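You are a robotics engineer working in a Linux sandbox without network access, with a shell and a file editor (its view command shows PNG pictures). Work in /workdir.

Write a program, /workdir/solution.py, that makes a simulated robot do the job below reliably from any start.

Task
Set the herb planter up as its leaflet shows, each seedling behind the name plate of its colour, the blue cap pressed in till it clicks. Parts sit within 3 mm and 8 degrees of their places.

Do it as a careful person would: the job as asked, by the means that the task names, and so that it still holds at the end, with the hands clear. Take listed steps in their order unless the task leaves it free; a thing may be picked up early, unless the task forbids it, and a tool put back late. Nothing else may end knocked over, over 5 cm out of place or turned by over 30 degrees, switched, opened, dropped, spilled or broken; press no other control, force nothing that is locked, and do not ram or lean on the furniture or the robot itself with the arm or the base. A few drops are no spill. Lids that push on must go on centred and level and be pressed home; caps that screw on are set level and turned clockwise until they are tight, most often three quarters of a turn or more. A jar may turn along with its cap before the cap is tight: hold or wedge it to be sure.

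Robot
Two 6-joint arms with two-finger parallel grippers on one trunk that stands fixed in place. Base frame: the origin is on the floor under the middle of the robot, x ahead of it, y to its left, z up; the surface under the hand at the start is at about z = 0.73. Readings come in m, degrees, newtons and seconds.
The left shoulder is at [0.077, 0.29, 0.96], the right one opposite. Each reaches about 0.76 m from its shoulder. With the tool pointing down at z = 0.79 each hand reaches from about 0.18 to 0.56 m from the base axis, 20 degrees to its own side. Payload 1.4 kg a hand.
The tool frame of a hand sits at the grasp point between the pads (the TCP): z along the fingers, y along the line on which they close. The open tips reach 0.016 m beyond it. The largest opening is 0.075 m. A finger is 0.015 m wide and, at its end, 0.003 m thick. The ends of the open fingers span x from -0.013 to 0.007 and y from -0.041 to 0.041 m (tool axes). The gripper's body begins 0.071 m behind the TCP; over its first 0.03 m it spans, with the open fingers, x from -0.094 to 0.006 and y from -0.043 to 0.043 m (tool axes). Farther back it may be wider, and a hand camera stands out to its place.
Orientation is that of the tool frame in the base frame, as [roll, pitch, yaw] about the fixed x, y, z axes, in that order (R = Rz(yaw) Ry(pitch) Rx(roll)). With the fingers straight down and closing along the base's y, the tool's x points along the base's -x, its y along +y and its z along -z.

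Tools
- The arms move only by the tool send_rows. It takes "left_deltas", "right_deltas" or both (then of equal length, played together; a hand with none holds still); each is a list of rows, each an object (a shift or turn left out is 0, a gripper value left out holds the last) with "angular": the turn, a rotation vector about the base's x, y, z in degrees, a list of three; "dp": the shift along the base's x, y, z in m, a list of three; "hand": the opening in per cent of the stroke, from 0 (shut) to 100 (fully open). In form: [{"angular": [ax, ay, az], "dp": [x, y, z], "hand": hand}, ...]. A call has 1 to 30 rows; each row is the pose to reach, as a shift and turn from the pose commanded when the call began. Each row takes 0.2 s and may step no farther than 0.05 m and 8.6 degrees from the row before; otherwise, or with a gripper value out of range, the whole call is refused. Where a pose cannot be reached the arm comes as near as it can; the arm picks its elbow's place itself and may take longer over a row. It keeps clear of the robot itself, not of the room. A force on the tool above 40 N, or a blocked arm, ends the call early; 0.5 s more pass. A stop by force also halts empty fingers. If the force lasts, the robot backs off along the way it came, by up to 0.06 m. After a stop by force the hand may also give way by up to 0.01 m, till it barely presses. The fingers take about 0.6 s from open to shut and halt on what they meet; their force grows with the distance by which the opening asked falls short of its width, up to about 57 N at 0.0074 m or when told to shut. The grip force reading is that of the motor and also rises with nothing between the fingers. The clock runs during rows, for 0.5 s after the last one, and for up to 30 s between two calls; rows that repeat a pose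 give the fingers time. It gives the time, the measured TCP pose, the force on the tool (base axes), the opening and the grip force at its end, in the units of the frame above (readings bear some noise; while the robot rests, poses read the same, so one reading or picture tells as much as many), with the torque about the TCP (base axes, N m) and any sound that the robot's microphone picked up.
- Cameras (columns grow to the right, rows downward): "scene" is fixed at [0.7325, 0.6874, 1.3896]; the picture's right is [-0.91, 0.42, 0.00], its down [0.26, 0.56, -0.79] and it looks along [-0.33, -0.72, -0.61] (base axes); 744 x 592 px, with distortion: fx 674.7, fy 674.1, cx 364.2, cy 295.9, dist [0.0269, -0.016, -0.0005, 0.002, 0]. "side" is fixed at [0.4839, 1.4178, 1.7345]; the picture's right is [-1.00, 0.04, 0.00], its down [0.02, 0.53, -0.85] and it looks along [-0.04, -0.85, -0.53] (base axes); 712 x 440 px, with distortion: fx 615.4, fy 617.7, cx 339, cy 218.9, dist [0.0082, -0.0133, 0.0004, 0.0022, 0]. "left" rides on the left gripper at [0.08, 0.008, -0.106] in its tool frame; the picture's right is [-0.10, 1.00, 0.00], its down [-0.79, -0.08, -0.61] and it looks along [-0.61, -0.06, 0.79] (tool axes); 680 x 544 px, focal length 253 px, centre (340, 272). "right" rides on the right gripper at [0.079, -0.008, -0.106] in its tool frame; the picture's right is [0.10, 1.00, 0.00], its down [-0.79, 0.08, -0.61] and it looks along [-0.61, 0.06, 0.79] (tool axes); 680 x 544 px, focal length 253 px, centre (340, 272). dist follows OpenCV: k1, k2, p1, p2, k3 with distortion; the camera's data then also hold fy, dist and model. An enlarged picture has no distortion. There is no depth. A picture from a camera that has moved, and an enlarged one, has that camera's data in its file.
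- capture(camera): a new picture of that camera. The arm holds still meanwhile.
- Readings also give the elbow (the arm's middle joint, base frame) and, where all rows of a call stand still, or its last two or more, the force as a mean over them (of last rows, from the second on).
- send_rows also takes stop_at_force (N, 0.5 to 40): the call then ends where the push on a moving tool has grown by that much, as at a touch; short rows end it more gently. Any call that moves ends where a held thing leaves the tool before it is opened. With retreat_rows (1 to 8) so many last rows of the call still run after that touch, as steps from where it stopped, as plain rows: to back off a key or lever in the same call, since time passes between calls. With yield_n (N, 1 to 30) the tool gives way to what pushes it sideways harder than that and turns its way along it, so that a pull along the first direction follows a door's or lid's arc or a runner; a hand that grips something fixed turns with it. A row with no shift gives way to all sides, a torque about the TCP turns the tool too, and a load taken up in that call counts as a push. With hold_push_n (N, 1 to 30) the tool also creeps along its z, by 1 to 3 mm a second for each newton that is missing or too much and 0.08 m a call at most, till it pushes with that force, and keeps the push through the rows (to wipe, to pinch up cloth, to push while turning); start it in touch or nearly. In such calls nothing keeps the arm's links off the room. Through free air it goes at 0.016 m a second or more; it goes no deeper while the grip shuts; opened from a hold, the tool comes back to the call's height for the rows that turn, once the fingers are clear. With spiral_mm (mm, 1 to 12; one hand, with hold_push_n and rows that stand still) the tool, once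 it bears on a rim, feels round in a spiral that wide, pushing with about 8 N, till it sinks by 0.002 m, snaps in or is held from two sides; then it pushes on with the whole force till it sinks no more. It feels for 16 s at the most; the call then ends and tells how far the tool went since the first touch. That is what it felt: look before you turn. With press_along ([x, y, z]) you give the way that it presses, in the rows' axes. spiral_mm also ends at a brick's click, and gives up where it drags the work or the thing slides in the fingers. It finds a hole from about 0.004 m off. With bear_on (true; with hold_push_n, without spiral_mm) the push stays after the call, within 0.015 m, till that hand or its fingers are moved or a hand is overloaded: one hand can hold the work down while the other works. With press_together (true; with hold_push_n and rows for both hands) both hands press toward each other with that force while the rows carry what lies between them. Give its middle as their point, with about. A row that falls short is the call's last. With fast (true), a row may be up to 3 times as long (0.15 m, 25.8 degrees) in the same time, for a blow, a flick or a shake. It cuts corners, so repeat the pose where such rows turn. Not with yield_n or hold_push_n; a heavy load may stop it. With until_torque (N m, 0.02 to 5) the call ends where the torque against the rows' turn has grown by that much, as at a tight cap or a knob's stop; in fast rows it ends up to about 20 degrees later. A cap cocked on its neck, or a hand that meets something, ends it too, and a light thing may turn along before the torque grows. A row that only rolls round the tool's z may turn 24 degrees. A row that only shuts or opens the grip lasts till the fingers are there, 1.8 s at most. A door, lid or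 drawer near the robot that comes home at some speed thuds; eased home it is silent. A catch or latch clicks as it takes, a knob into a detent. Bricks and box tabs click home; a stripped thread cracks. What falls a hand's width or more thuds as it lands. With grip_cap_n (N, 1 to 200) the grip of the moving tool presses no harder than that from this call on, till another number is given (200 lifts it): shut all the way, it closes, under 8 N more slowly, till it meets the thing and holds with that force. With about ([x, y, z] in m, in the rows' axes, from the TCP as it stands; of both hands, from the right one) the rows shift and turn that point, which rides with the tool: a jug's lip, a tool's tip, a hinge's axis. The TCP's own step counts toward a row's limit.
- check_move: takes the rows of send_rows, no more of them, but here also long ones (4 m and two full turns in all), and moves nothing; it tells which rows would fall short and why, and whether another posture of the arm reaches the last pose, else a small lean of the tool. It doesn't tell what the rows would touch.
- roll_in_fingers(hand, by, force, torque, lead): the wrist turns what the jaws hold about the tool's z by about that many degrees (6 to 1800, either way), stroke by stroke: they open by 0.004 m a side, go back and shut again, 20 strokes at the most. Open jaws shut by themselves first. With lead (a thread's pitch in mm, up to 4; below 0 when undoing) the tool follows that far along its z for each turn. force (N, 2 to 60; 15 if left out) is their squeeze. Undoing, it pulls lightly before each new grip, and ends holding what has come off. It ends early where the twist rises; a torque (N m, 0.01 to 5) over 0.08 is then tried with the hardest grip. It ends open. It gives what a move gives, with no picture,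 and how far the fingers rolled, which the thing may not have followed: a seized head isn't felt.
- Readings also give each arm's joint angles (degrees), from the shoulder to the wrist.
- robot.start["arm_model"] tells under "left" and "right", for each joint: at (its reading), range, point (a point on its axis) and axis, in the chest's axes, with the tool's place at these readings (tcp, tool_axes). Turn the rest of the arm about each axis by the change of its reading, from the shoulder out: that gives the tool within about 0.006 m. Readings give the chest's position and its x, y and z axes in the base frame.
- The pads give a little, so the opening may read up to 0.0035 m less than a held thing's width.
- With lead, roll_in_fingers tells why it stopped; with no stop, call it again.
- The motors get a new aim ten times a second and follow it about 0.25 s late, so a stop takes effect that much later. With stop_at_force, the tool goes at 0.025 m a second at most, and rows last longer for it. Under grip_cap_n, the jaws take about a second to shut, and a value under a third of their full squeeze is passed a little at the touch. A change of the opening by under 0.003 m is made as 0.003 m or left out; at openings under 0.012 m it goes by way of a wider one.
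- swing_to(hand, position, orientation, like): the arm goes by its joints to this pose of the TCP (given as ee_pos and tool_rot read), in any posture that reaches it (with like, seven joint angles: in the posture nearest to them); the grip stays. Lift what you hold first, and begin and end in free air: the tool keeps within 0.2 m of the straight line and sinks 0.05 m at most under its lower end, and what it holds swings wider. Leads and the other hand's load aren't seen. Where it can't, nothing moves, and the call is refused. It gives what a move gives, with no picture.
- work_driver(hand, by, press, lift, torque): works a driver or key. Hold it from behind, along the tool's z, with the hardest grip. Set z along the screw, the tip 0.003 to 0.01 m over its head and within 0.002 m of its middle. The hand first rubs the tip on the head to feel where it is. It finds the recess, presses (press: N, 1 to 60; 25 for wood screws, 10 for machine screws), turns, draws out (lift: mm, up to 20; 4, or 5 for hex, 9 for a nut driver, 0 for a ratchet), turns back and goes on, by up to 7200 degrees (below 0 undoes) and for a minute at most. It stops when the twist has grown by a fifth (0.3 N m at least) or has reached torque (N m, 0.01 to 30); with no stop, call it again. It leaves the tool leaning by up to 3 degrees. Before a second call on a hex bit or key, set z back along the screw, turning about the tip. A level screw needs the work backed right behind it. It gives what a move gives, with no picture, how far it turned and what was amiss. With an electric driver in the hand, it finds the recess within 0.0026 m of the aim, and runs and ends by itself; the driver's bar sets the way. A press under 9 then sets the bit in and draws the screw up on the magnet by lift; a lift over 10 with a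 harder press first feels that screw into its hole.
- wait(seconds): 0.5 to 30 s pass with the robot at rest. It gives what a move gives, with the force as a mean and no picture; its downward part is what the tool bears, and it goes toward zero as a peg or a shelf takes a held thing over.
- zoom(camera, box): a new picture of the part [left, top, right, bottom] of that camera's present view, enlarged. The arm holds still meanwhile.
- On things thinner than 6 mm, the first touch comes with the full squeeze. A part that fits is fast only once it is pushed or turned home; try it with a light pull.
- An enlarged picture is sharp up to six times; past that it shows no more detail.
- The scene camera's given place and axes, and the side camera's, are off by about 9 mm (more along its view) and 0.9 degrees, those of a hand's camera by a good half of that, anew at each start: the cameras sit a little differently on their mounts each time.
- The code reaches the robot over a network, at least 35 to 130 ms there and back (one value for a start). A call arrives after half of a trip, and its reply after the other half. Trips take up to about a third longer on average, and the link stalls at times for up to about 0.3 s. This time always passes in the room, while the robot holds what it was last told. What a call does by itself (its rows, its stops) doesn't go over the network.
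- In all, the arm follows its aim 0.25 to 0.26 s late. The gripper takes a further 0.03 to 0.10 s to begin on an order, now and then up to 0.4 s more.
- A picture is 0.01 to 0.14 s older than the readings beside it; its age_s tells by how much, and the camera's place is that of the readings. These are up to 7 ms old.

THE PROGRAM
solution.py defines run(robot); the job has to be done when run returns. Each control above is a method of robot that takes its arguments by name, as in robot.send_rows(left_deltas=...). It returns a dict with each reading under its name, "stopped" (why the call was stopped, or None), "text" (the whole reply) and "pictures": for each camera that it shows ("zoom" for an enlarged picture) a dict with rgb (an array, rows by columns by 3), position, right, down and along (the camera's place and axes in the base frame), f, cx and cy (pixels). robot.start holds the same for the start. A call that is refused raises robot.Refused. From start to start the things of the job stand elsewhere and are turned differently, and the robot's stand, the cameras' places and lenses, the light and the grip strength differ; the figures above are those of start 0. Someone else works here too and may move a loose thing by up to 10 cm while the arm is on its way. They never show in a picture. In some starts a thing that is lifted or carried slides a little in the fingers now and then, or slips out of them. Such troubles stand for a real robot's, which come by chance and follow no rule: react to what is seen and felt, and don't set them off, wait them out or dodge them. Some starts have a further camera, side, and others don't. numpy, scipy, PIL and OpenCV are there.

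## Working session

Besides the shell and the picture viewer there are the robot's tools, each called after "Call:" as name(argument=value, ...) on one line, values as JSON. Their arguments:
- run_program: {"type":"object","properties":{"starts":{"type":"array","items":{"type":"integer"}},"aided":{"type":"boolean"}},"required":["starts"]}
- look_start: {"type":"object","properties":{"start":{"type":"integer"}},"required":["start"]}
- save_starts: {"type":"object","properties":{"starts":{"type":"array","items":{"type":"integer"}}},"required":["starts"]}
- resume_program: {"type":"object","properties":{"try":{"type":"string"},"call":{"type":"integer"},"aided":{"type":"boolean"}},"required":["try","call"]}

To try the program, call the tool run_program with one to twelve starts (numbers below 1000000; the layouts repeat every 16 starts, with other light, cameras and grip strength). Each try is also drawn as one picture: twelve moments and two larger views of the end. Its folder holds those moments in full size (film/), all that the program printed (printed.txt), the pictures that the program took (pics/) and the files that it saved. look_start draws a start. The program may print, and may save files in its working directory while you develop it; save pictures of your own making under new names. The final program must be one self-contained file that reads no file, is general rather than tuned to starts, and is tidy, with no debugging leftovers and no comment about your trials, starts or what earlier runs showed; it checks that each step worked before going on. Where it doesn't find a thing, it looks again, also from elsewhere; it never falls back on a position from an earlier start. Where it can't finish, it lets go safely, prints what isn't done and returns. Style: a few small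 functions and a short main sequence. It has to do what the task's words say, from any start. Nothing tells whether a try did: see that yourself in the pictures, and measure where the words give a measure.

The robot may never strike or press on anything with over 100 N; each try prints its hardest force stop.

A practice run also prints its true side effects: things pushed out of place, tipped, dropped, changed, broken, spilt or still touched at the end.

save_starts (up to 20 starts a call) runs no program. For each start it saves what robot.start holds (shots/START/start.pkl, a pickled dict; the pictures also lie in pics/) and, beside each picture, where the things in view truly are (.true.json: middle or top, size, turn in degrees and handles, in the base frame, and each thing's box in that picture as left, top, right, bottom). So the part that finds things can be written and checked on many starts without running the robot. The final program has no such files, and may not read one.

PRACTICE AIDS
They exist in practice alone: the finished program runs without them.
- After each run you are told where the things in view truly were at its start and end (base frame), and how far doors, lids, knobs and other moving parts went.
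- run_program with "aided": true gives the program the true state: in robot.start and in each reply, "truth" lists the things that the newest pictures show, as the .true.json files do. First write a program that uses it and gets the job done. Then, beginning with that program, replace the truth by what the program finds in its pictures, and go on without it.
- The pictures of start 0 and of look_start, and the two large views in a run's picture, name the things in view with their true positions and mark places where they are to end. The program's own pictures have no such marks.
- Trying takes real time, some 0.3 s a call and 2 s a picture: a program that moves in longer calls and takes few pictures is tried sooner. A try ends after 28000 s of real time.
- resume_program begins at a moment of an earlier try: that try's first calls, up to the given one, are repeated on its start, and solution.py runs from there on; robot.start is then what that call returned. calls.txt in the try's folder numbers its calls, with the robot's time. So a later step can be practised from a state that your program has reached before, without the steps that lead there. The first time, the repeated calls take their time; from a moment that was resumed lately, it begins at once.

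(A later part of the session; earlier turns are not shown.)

View /workdir/tmp/m0.png

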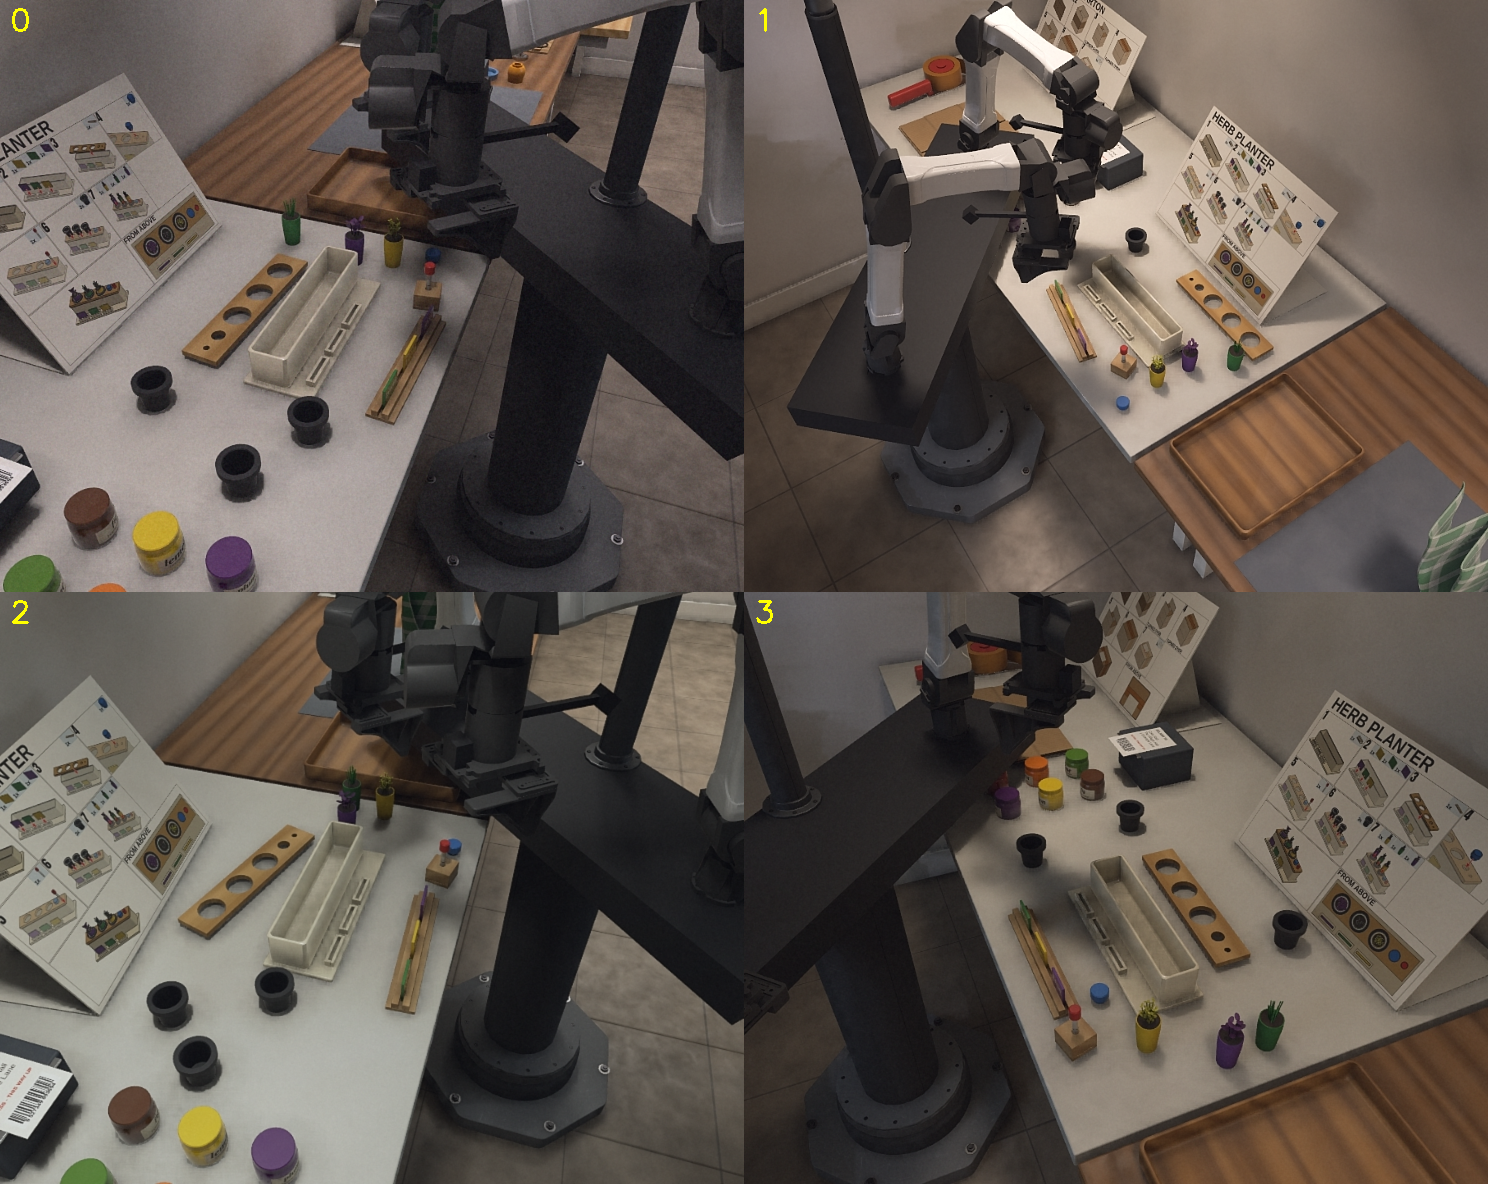

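View /workdir/tmp/m1.png

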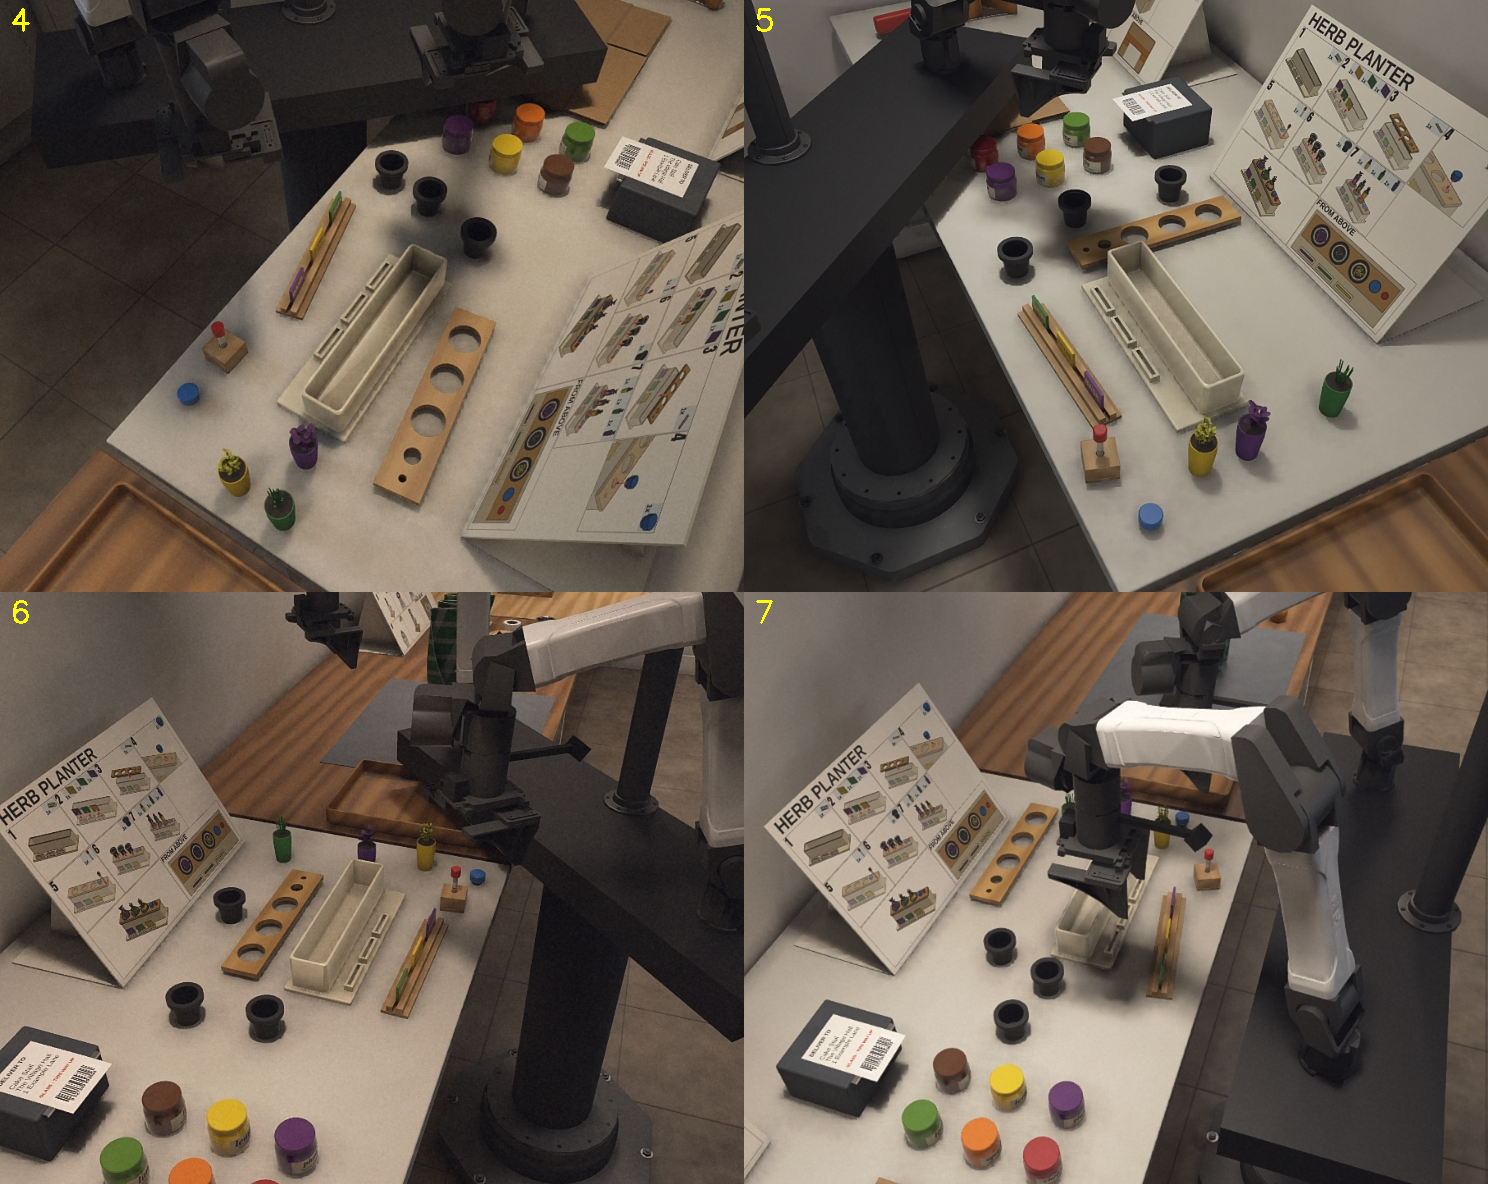

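View /workdir/tmp/m2.png

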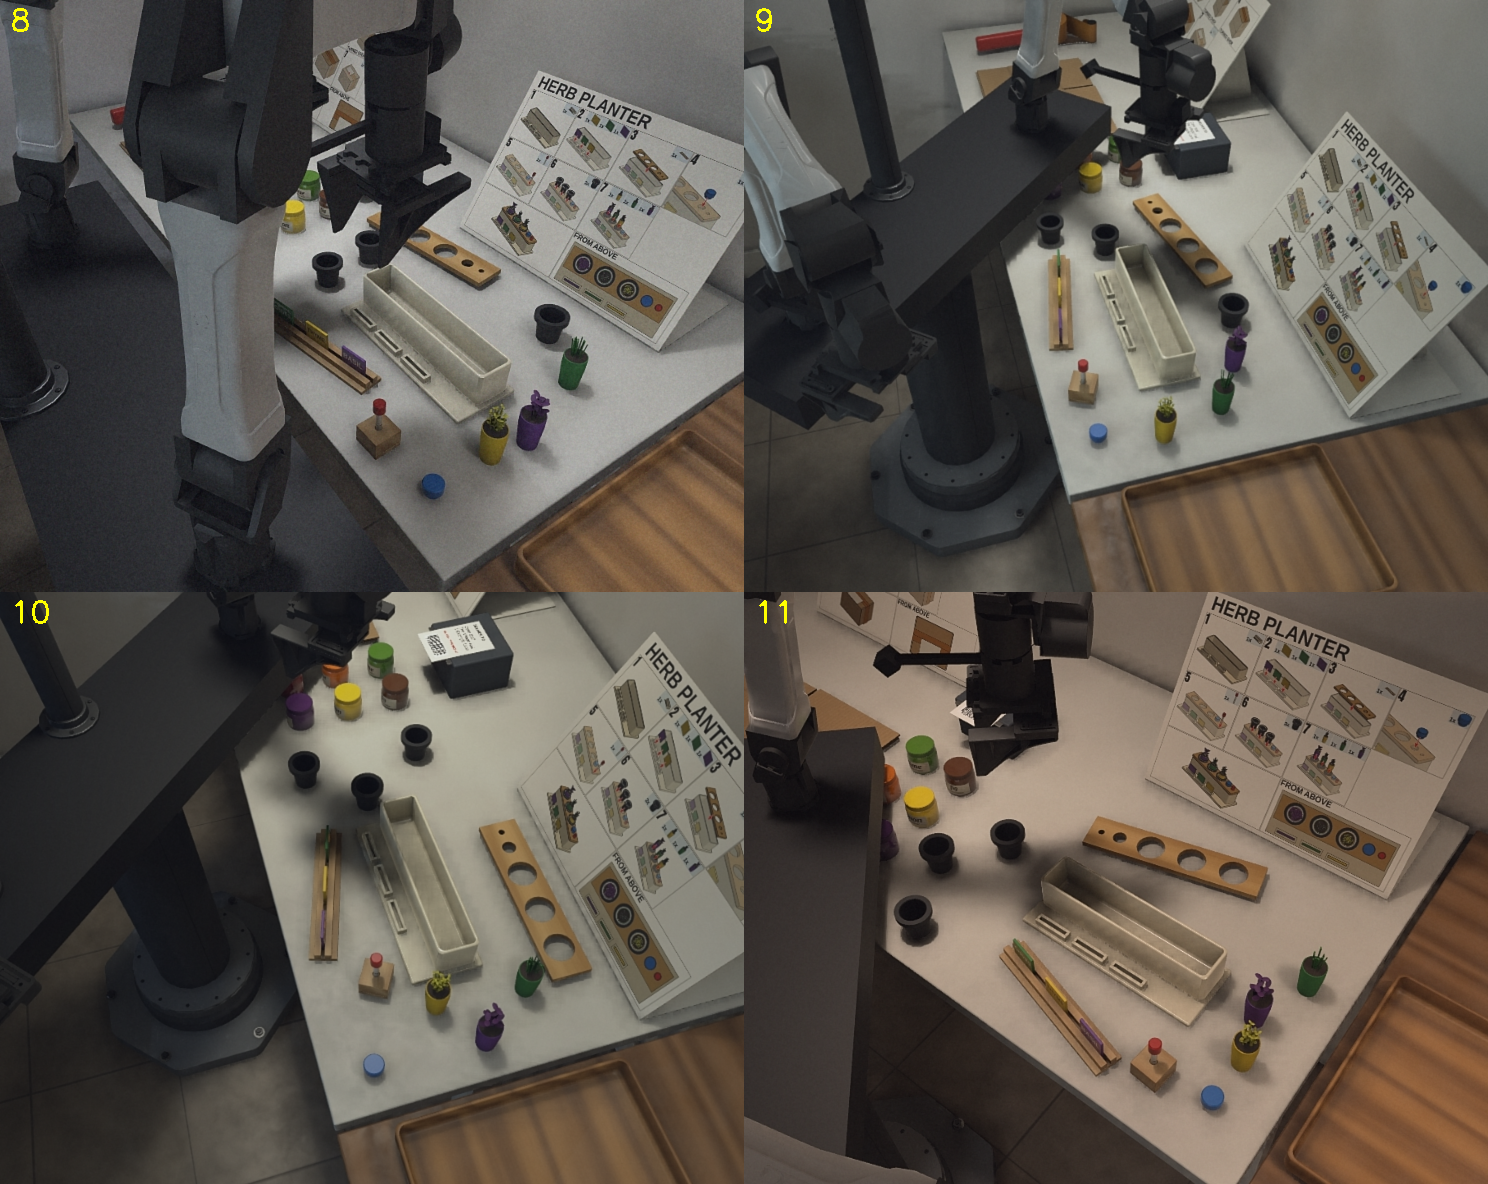

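View /workdir/tmp/m3.png

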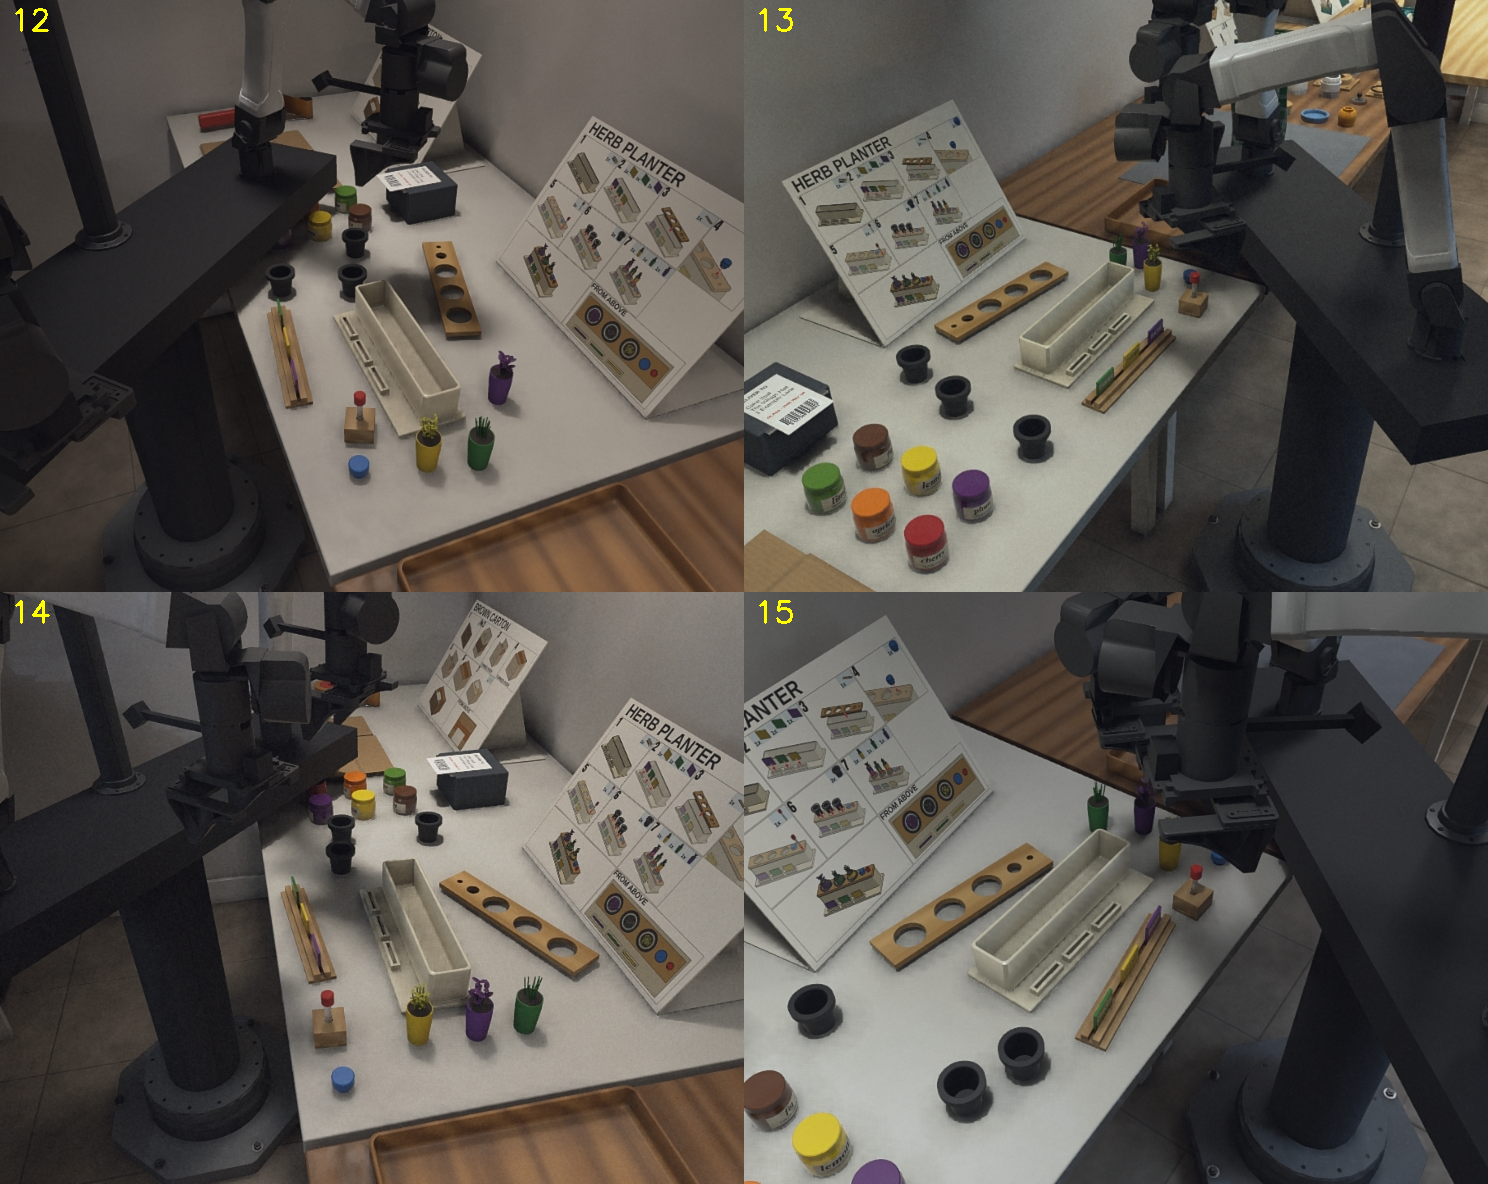

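```bash
cd /workdir; cat > solution.py <<'E'
import numpy as np, cv2
def run(robot):
    def z(name, cam, box):
        r = robot.zoom(camera=cam, box=box)
        p = r['pictures']['zoom']
        print(name, p['rgb'].shape, {k:v for k,v in p.items() if k!='rgb'})
        cv2.imwrite(name+'.png', p['rgb'][:,:,::-1])
    z('leaf_a','scene',[400,0,600,160])
    z('leaf_b','scene',[560,50,744,200])
    z('leaf_c','scene',[400,110,560,240])
    z('leaf_d','scene',[500,170,700,310])
    z('trough','scene',[265,240,495,440])
    z('rack','scene',[240,330,400,490])
    z('small','scene',[380,400,560,530])
    z('seed','scene',[470,340,610,490])
    z('cups','scene',[130,210,300,350])
    z('lid','scene',[330,200,540,320])
E
```

```text
(no output)
```

Call:
run_program(starts=[11])

```text
start 11: the program ran to its end; ended at 1 s after 10 calls; force stops 0; side effects: none; picture: runs/002_start11/film.png
truly, at the start (base frame, m): planter lid middle [0.58, 0.218, 0.738], turned 149.0 degrees; growing cup middle [0.206, 0.146, 0.752], turned 152.0 degrees; basil seedling middle [0.633, -0.059, 0.772], turned 84.0 degrees; basil name plate middle [0.423, -0.07, 0.754], turned -61.0 degrees; growing cup middle [0.238, 0.258, 0.752], turned -168.0 degrees; chives seedling middle [0.713, -0.024, 0.772], turned -72.0 degrees; chives name plate middle [0.349, 0.061, 0.754], turned -61.0 degrees; growing cup middle [0.341, 0.271, 0.752], turned -46.0 degrees; thyme seedling middle [0.602, -0.116, 0.772], turned -37.0 degrees; thyme name plate middle [0.386, -0.004, 0.754], turned -61.0 degrees; dipstick middle [0.492, -0.112, 0.77], turned -50.0 degrees; filler cap middle [0.555, -0.161, 0.74], turned -23.0 degrees; lemon jar middle [0.212, 0.361, 0.753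], turned -45.0 degrees; plum jar middle [0.152, 0.301, 0.753], turned -63.0 degrees; fig jar middle [0.272, 0.421, 0.753], turned -27.0 degrees; planter trough middle [0.485, 0.075, 0.761], turned -45.0 degrees
truly, at the end (base frame, m): planter lid middle [0.58, 0.218, 0.738], turned 149.0 degrees; growing cup middle [0.206, 0.146, 0.752], turned 152.0 degrees; basil seedling middle [0.633, -0.059, 0.772], turned 84.0 degrees; basil name plate middle [0.423, -0.07, 0.754], turned -61.0 degrees; growing cup middle [0.238, 0.258, 0.752], turned -168.0 degrees; chives seedling middle [0.713, -0.024, 0.772], turned -72.0 degrees; chives name plate middle [0.349, 0.061, 0.754], turned -61.0 degrees; growing cup middle [0.341, 0.271, 0.752], turned -46.0 degrees; thyme seedling middle [0.602, -0.116, 0.772], turned -37.0 degrees; thyme name plate middle [0.386, -0.004, 0.754], turned -61.0 degrees; dipstick middle [0.492, -0.112, 0.77], turned -50.0 degrees; filler cap middle [0.555, -0.161, 0.74], turned -23.0 degrees; lemon jar middle [0.212, 0.361, 0.753], turned -45.0 degrees; plum jar middle [0.152, 0.301, 0.753], turned -63.0 degrees; fig jar middle [0.272, 0.421, 0.753], turned -27.0 degrees; planter trough middle [0.485, 0.075, 0.761], turned -45.0 degrees
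892, -0.1463,  0.    ]), 'down': array([-0.1139, -0.7703, -0.6274]), 'along': array([ 0.0918,  0.6207, -0.7787]), 'f': 2946.3, 'cx': -127.7, 'cy': 1091.0, 'age_s': 0.032}
leaf_b (590, 744, 3) {'position': array([ 0.371 , -0.5516,  1.6292]), 'right': array([ 0.9892, -0.1463,  0.    ]), 'down': array([-0.1139, -0.7703, -0.6274]), 'along': array([ 0.0918,  0.6207, -0.7787]), 'f': 3139.9, 'cx': -754.3, 'cy': 965.3, 'age_s': 0.042}
leaf_c (590, 744, 3) {'position': array([ 0.371 , -0.5516,  1.6292]), 'right': array([ 0.9892, -0.1463,  0.    ]), 'down': array([-0.1139, -0.7703, -0.6274]), 'along': array([ 0.0918,  0.6207, -0.7787]), 'f': 3617.0, 'cx': -152.3, 'cy': 843.3, 'age_s': 0.018}
leaf_d (590, 744, 3) {'position': array([ 0.371 , -0.5516,  1.6292]), 'right': array([ 0.9892, -0.1463,  0.    ]), 'down': array([-0.1139, -0.7703, -0.6274]), 'along': array([ 0.0918,  0.6207, -0.7787]), 'f': 2990.1, 'cx': -508.5, 'cy': 504.5, 'age_s': 0.028}
trough (590, 744, 3) {'position': array([ 0.371 , -0.5516,  1.6292]), 'right': array([ 0.9892, -0.1463,  0.    ]), 'down': array([-0.1139, -0.7703, -0.6274]), 'along': array([ 0.0918,  0.6207, -0.7787]), 'f': 2348.2, 'cx': 325.8, 'cy': 164.9, 'age_s': 0.015}
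rack (590, 744, 3) {'position': array([ 0.371 , -0.5516,  1.6292]), 'right': array([ 0.9892, -0.1463,  0.    ]), 'down': array([-0.1139, -0.7703, -0.6274]), 'along': array([ 0.0918,  0.6207, -0.7787]), 'f': 2938.8, 'cx': 535.1, 'cy': -126.1, 'age_s': 0.035}
small (590, 744, 3) {'position': array([ 0.371 , -0.5516,  1.6292]), 'right': array([ 0.9892, -0.1463,  0.    ]), 'down': array([-0.1139, -0.7703, -0.6274]), 'along': array([ 0.0918,  0.6207, -0.7787]), 'f': 3301.3, 'cx': -65.0, 'cy': -405.3, 'age_s': 0.025}
seed (590, 744, 3) {'position': array([ 0.371 , -0.5516,  1.6292]), 'right': array([ 0.9892, -0.1463,  0.    ]), 'down': array([-0.1139, -0.7703, -0.6274]), 'along': array([ 0.0918,  0.6207, -0.7787]), 'f': 3134.7, 'cx': -317.3, 'cy': -173.3, 'age_s': 0.036}
cups (590, 744, 3) {'position': array([ 0.371 , -0.5516,  1.6292]), 'right': array([ 0.9892, -0.1463,  0.    ]), 'down': array([-0.1139, -0.7703, -0.6274]), 'along': array([ 0.0918,  0.6207, -0.7787]), 'f': 3354.7, 'cx': 1000.3, 'cy': 361.9, 'age_s': 0.046}
lid (590, 744, 3) {'position': array([ 0.371 , -0.5516,  1.6292]), 'right': array([ 0.9892, -0.1463,  0.    ]), 'down': array([-0.1139, -0.7703, -0.6274]), 'along': array([ 0.0918,  0.6207, -0.7787]), 'f': 2826.5, 'cx': 121.4, 'cy': 422.2, 'age_s': 0.022}
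```

```bash
cd /workdir; ls runs/002_start11 runs/002_start11/*/ | head -60; cat > tmp/grid.py <<'E'
import cv2, numpy as np, sys
out=sys.argv[1]; n=int(sys.argv[2]); ims=[cv2.imread(f) for f in sys.argv[3:]]
h=max(i.shape[0] for i in ims); w=max(i.shape[1] for i in ims)
ims=[cv2.copyMakeBorder(i,0,h-i.shape[0],0,w-i.shape[1],0) for i in ims]
while len(ims)%n: ims.append(ims[0]*0)
cv2.imwrite(out,np.vstack([np.hstack(ims[i:i+n]) for i in range(0,len(ims),n)]))
E
D=$(dirname $(find runs/002_start11 -name leaf_a.png)); python3 tmp/grid.py tmp/a.png 2 $D/leaf_{a,b,c,d}.png;  python3 tmp/grid.py tmp/b.png 2 $D/{trough,rack,small,seed,cups,lid}.png
```

```text
runs/002_start11:
calls.txt
cups.png
film
film.png
leaf_a.png
leaf_b.png
leaf_c.png
leaf_d.png
lid.png
pics
printed.txt
rack.png
seed.png
small.png
solution.py
trough.png

runs/002_start11/film/:
00_0s.png
01_0s.png
02_0s.png
03_0s.png
04_0s.png
05_0s.png
06_1s.png
07_1s.png
08_1s.png
09_1s.png
10_1s.png
11_1s.png

runs/002_start11/pics/:
000_left.json
000_left.png
000_right.json
000_right.png
000_scene.json
000_scene.png
000_side.json
000_side.png
001_zoom.json
001_zoom.png
002_zoom.json
002_zoom.png
003_zoom.json
003_zoom.png
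004_zoom.json
004_zoom.png
005_zoom.json
005_zoom.png
006_zoom.json
006_zoom.png
007_zoom.json
007_zoom.png
008_zoom.json
008_zoom.png
009_zoom.json
009_zoom.png
010_zoom.json
```

View /workdir/tmp/a.png

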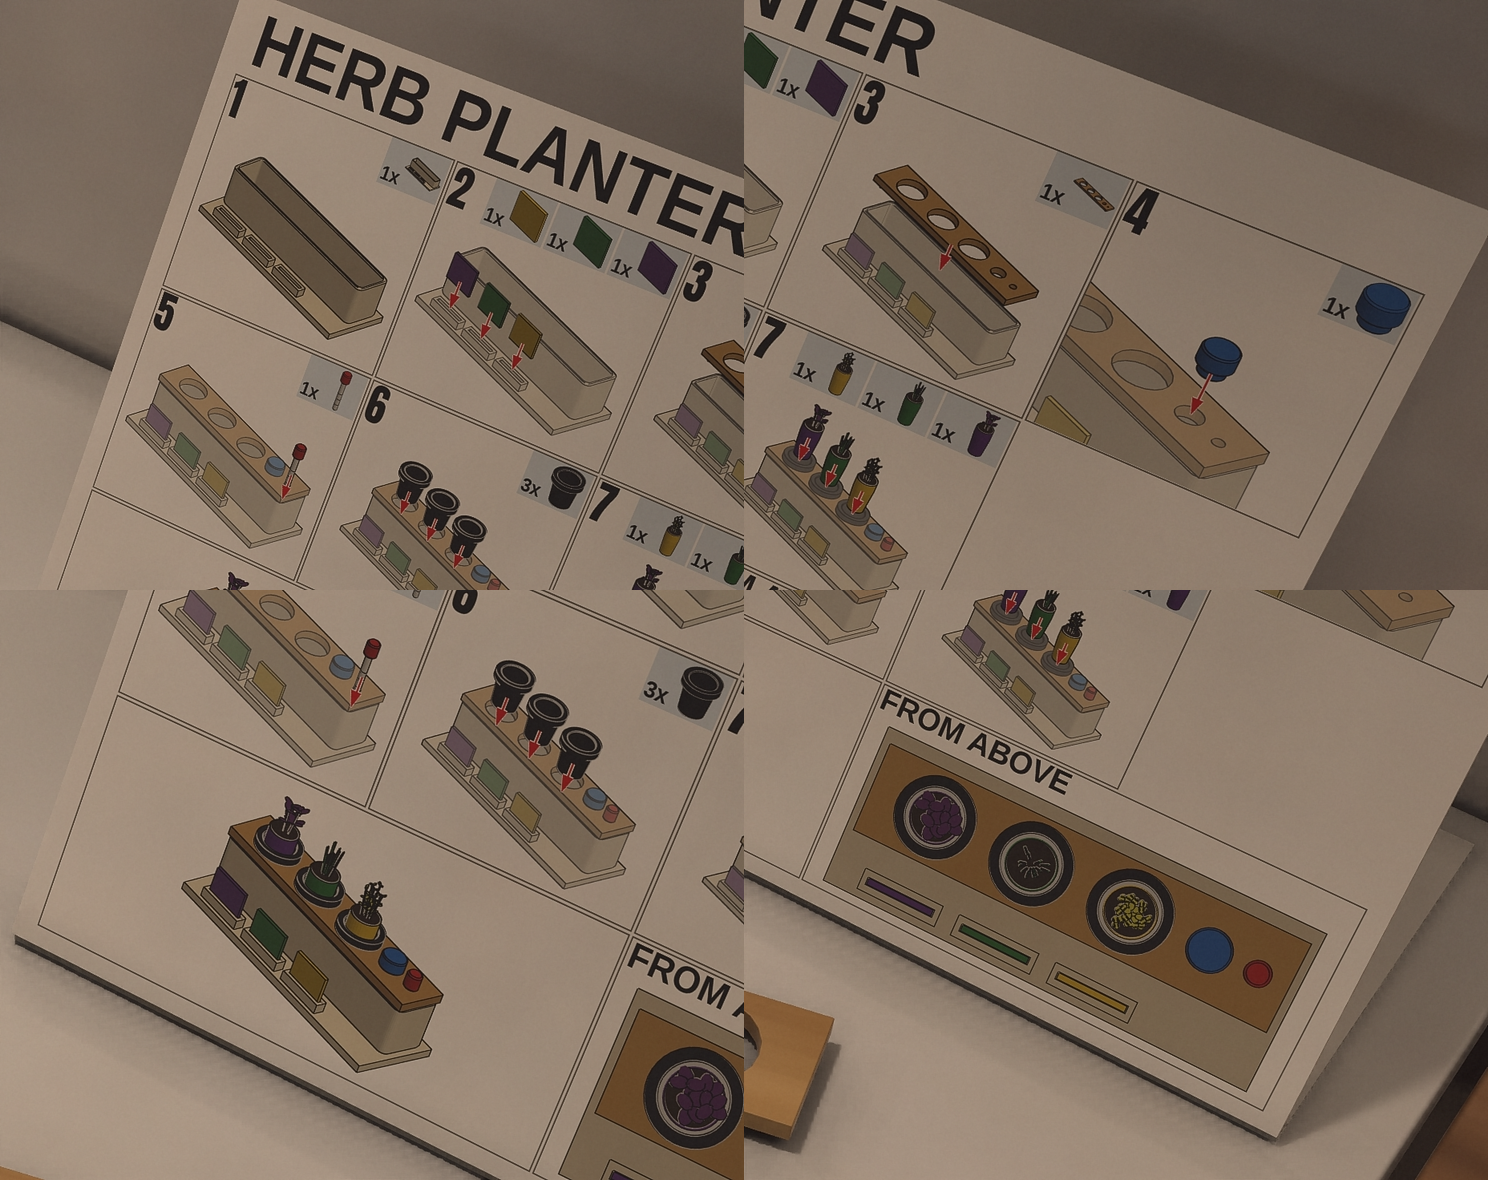

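View /workdir/tmp/b.png

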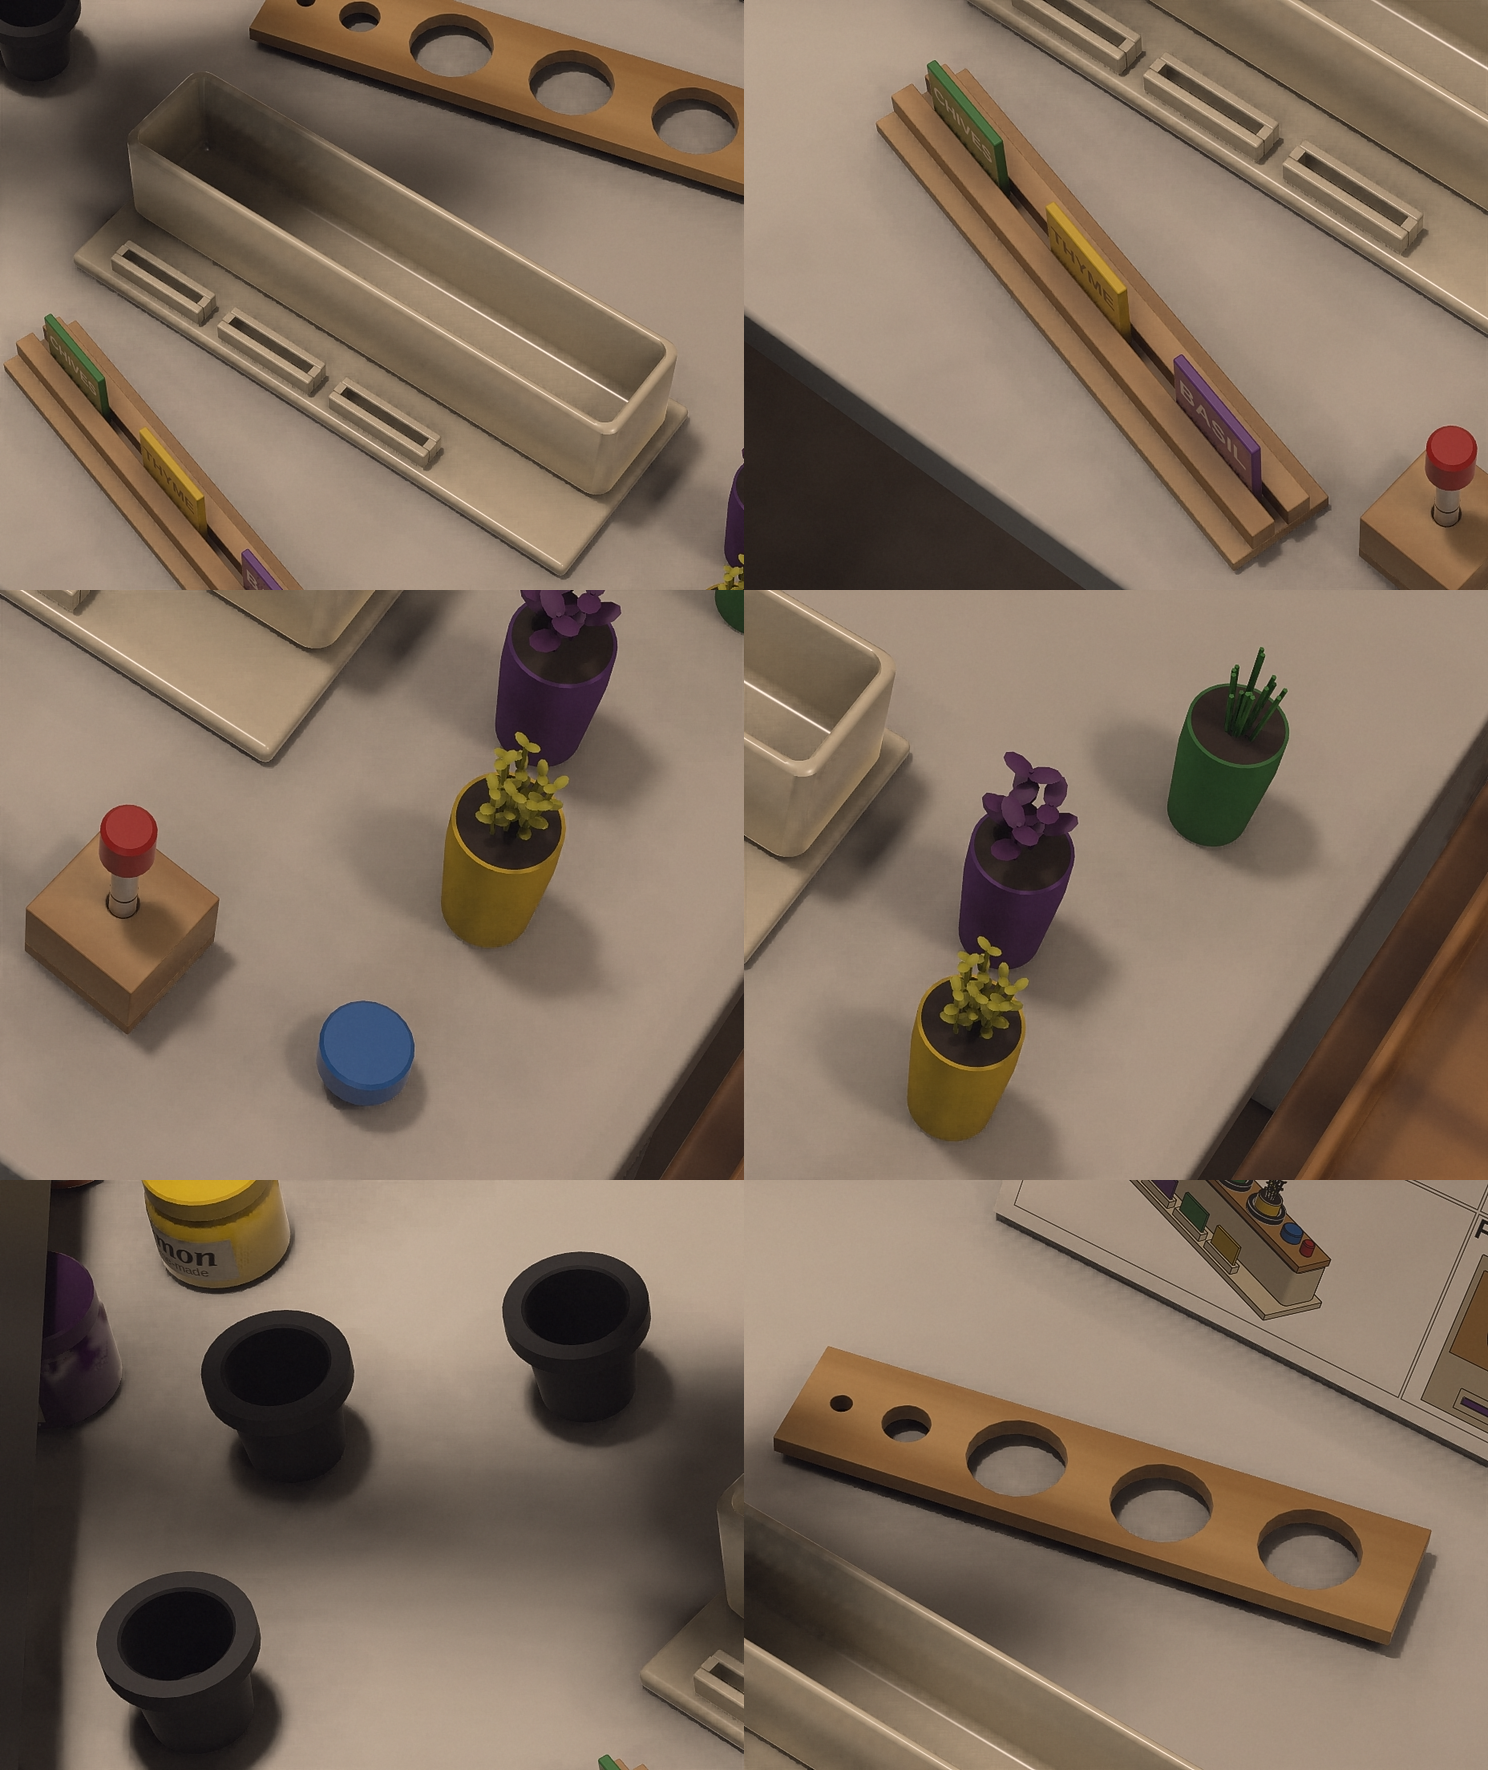

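```bash
cd /workdir; cat > tmp/truth.py <<'E'
import json,glob,pickle,numpy as np
def truth(i):
    th={}
    for f in glob.glob(f'/workdir/shots/{i}/pics/*.true.json'):
        for t in json.load(open(f))['things']:
            th[(t['name'],tuple(t['centre']))]=t
    return [th[k] for k in sorted(th)]
def start(i): return pickle.load(open(f'/workdir/shots/{i}/start.pkl','rb'))
E
python3 - <<'E'
import sys; sys.path.insert(0,'tmp')
from truth import *
for i in range(16):
    T=truth(i)
    tr=[t for t in T if t['name']=='planter trough']
    s=f'{i}: '
    if tr: s+=f"trough {tr[0]['centre'][:2]} {tr[0]['yaw']} | "
    for t in T:
        n=t['name']
        if 'jar' in n or 'tray' in n or 'block' in n or 'rack' in n or 'trough' in n: continue
        c=np.array(t['centre'][:2]); dl=np.linalg.norm(c-[.06,.3]); dr=np.linalg.norm(c-[.06,-.3])
        short=''.join(w[:2] for w in n.split())
        s+=f"{short} {'L' if dl<dr else 'R'}{min(dl,dr)*100:.0f}/{max(dl,dr)*100:.0f} "
        if 'lid' in n: s+=f"(yaw {(t['yaw']-(tr[0]['yaw'] if tr else 0)+180)%360-180:.0f}) "
    print(s)
E
```

```text
0: trough [0.464, -0.026] -135.0 | banapl L36/44 base R31/55 chnapl L40/58 chse R36/67 di R36/39 fica R24/44 grcu L51/67 grcu L60/77 grcu L71/73 plli R52/64 (yaw 176) thnapl L37/51 thse R28/49 
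1: banapl R39/53 base R60/70 chnapl L38/41 chse R69/77 di R47/62 fica R46/70 grcu L26/43 grcu L28/52 grcu L41/65 plli L68/71 (yaw 134) thnapl R40/45 thse R53/69 
2: trough [0.464, -0.026] -135.0 | banapl L38/46 base R32/56 chnapl L41/61 chse R26/59 di R37/37 fica R30/38 grcu L58/68 grcu L68/81 grcu L71/76 plli R51/66 (yaw -15) thnapl L38/53 thse R24/53 
3: trough [0.52, 0.04] -45.0 | banapl R45/57 base R68/77 chnapl L42/43 chse R73/78 di R48/65 fica R51/60 grcu L28/51 grcu L35/71 grcu L70/80 plli L54/69 (yaw -1) thnapl R43/50 thse R57/70 
4: banapl R41/55 base R62/75 chnapl R36/41 chse R68/82 di R45/68 fica R49/75 grcu L29/41 grcu L31/48 grcu L37/57 plli L63/66 (yaw -38) thnapl R38/48 thse R62/81 
5: banapl R46/67 base R65/81 chnapl R39/52 chse R75/83 di R49/75 fica R56/84 grcu R40/40 grcu L34/53 grcu L42/69 plli L46/61 (yaw -136) thnapl R42/59 thse R60/80 
6: trough [0.464, -0.026] -135.0 | banapl L40/43 base R32/57 chnapl L43/58 chse R41/72 di R34/39 fica R27/39 grcu R57/72 grcu L62/71 grcu L73/75 plli R53/64 (yaw 0) thnapl L41/51 thse R25/49 
7: trough [0.446, 0.01] -90.0 | banapl R40/41 base R44/68 chnapl L30/51 chse R54/69 di R31/46 fica R33/63 grcu L42/66 grcu L43/74 grcu L52/70 plli R63/69 (yaw 179) thnapl L35/45 thse R37/58 
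8: trough [0.446, -0.09] -90.0 | banapl R35/47 base R39/72 chnapl L34/44 chse R51/76 di R26/55 fica R24/64 grcu L40/56 grcu L48/63 grcu R57/73 plli L59/69 (yaw 8) thnapl R39/40 thse R34/68 
9: trough [0.45, 0.04] -45.0 | banapl R37/45 base L62/65 chnapl L30/42 chse R62/68 di R41/58 fica R45/67 grcu L20/47 grcu L27/53 grcu L55/66 plli L35/66 (yaw -168) thnapl L38/39 thse R54/69 
10: trough [0.52, 0.04] -45.0 | banapl R44/54 base R67/77 chnapl L40/46 chse R71/73 di R51/63 fica R54/75 grcu L25/50 grcu L35/56 grcu L34/68 plli L64/74 (yaw -180) thnapl R44/47 thse R60/70 
11: trough [0.485, 0.075] -45.0 | banapl R43/52 base R62/68 chnapl L38/46 chse R71/73 di R47/60 fica R51/68 grcu L21/47 grcu L18/59 grcu L28/64 plli L53/73 (yaw -166) thnapl R44/45 thse R57/68 
12: trough [0.45, 0.04] -45.0 | banapl R36/46 base L61/65 chnapl L31/39 chse R60/68 di R44/57 fica R45/63 grcu L22/45 grcu L21/63 grcu L28/54 plli L41/69 (yaw 163) thnapl R37/39 thse R53/65 
13: trough [0.464, -0.026] -135.0 | banapl L40/45 base R27/58 chnapl L45/60 chse R33/58 di R33/41 fica R25/48 grcu L54/75 grcu L66/76 grcu L74/76 plli R55/69 (yaw 171) thnapl L42/53 thse R31/51 
14: banapl R43/53 base R66/72 chnapl L38/41 chse R72/74 di R48/66 fica R53/74 grcu L22/56 grcu L31/51 grcu L34/70 plli L59/73 (yaw 161) thnapl R41/45 thse R59/70 
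15: trough [0.464, -0.026] -135.0 | banapl L41/43 base R28/57 chnapl L42/58 chse R34/61 di R35/40 fica R25/45 grcu L50/68 grcu L55/75 grcu L75/81 plli R57/66 (yaw -9) thnapl L41/50 thse R30/48 
```

```bash
cd /workdir
cat > solution.py <<'E'
import numpy as np, cv2, pickle, os, sys, time
from scipy.spatial.transform import Rotation as Rot
def toolR(az, lean):
    return (Rot.from_euler('z',az,degrees=True)*Rot.from_euler('y',180-lean,degrees=True)).as_matrix()
def run(robot):
    print(os.getcwd(), os.path.exists('/workdir/tmp/truth.py'), os.cpu_count(), sys.version)
    log=[]
    st={'r':robot.start}
    def pose(h):
        r=st['r']; return np.array(r[h+'_ee_pos']), Rot.from_euler('xyz',r[h+'_tool_rot'],degrees=True).as_matrix()
    def go(h,p,R,hand=None,n=None,hold=0,**kw):
        p0,R0=pose(h); dp=np.array(p)-p0; w=Rot.from_matrix(R@R0.T).as_rotvec(degrees=True)
        n=n or max(1,int(np.ceil(max(np.linalg.norm(dp)/.03,np.linalg.norm(w)/7))))
        rows=[dict(dp=list(dp*min(k/n,1)),angular=list(w*min(k/n,1))) for k in range(1,n+1+hold)]
        if hand is not None:
            for r in rows: r['hand']=hand
        t=time.time()
        r=robot.send_rows(**{h+'_deltas':rows},**kw); st['r']=r
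        p1,R1=pose(h)
        print(h,'asked',np.round(dp*1000,1),np.round(w,1),'err',np.round((p1-p)*1000,1),np.round(Rot.from_matrix(R1@R.T).as_rotvec(degrees=True),1),r[h+'_wrist_force'],r['stopped'],list(r.get('pictures',{})),'t %.1f'%(time.time()-t))
        return r
    def snap(cam,box=None,tag=''):
        t=time.time()
        r=robot.capture(camera=cam) if box is None else robot.zoom(camera=cam,box=box)
        log.append(dict(tag=tag,cam=cam,box=box,pic=list(r['pictures'].values())[0],read={k:v for k,v in st['r'].items() if k!='pictures'}))
        print('snap',cam,box,'%.1f'%(time.time()-t),list(r))
    r=go('right',[.25,-.42,1.0],toolR(-30,0)); print(r['text'])
    for k in range(3): go('left',[.42,.08,.90],toolR(-45,0))
    snap('left'); snap('scene'); snap('side')
    for d in ([1,0,0],[1,0,0],[1,0,0],[1,0,0],[-1,0,0],[-1,0,0],[-1,0,0],[-1,0,0],[-1,0,0],[0,2,0],[0,2,0],[0,2,0],[0,-2,0],[0,-2,0],[0,-2,0],[0,0,2],[0,0,2],[0,0,2],[0,0,2],[0,0,-2],[0,0,-2],[0,0,-2],[0,0,-2],[0,0,-2]):
        p,R=pose('left'); go('left',p+np.array(d)/1000,R)
    r=robot.check_move(left_deltas=[dict(dp=[.3,-.2,0])]); print(r)
    for k in range(3): go('left',[.45,.1,.90],toolR(-45,40),hand=30)
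    snap('left'); snap('scene')
    pickle.dump(log,open('log.pkl','wb'))
E
```

```text
(no output)
```

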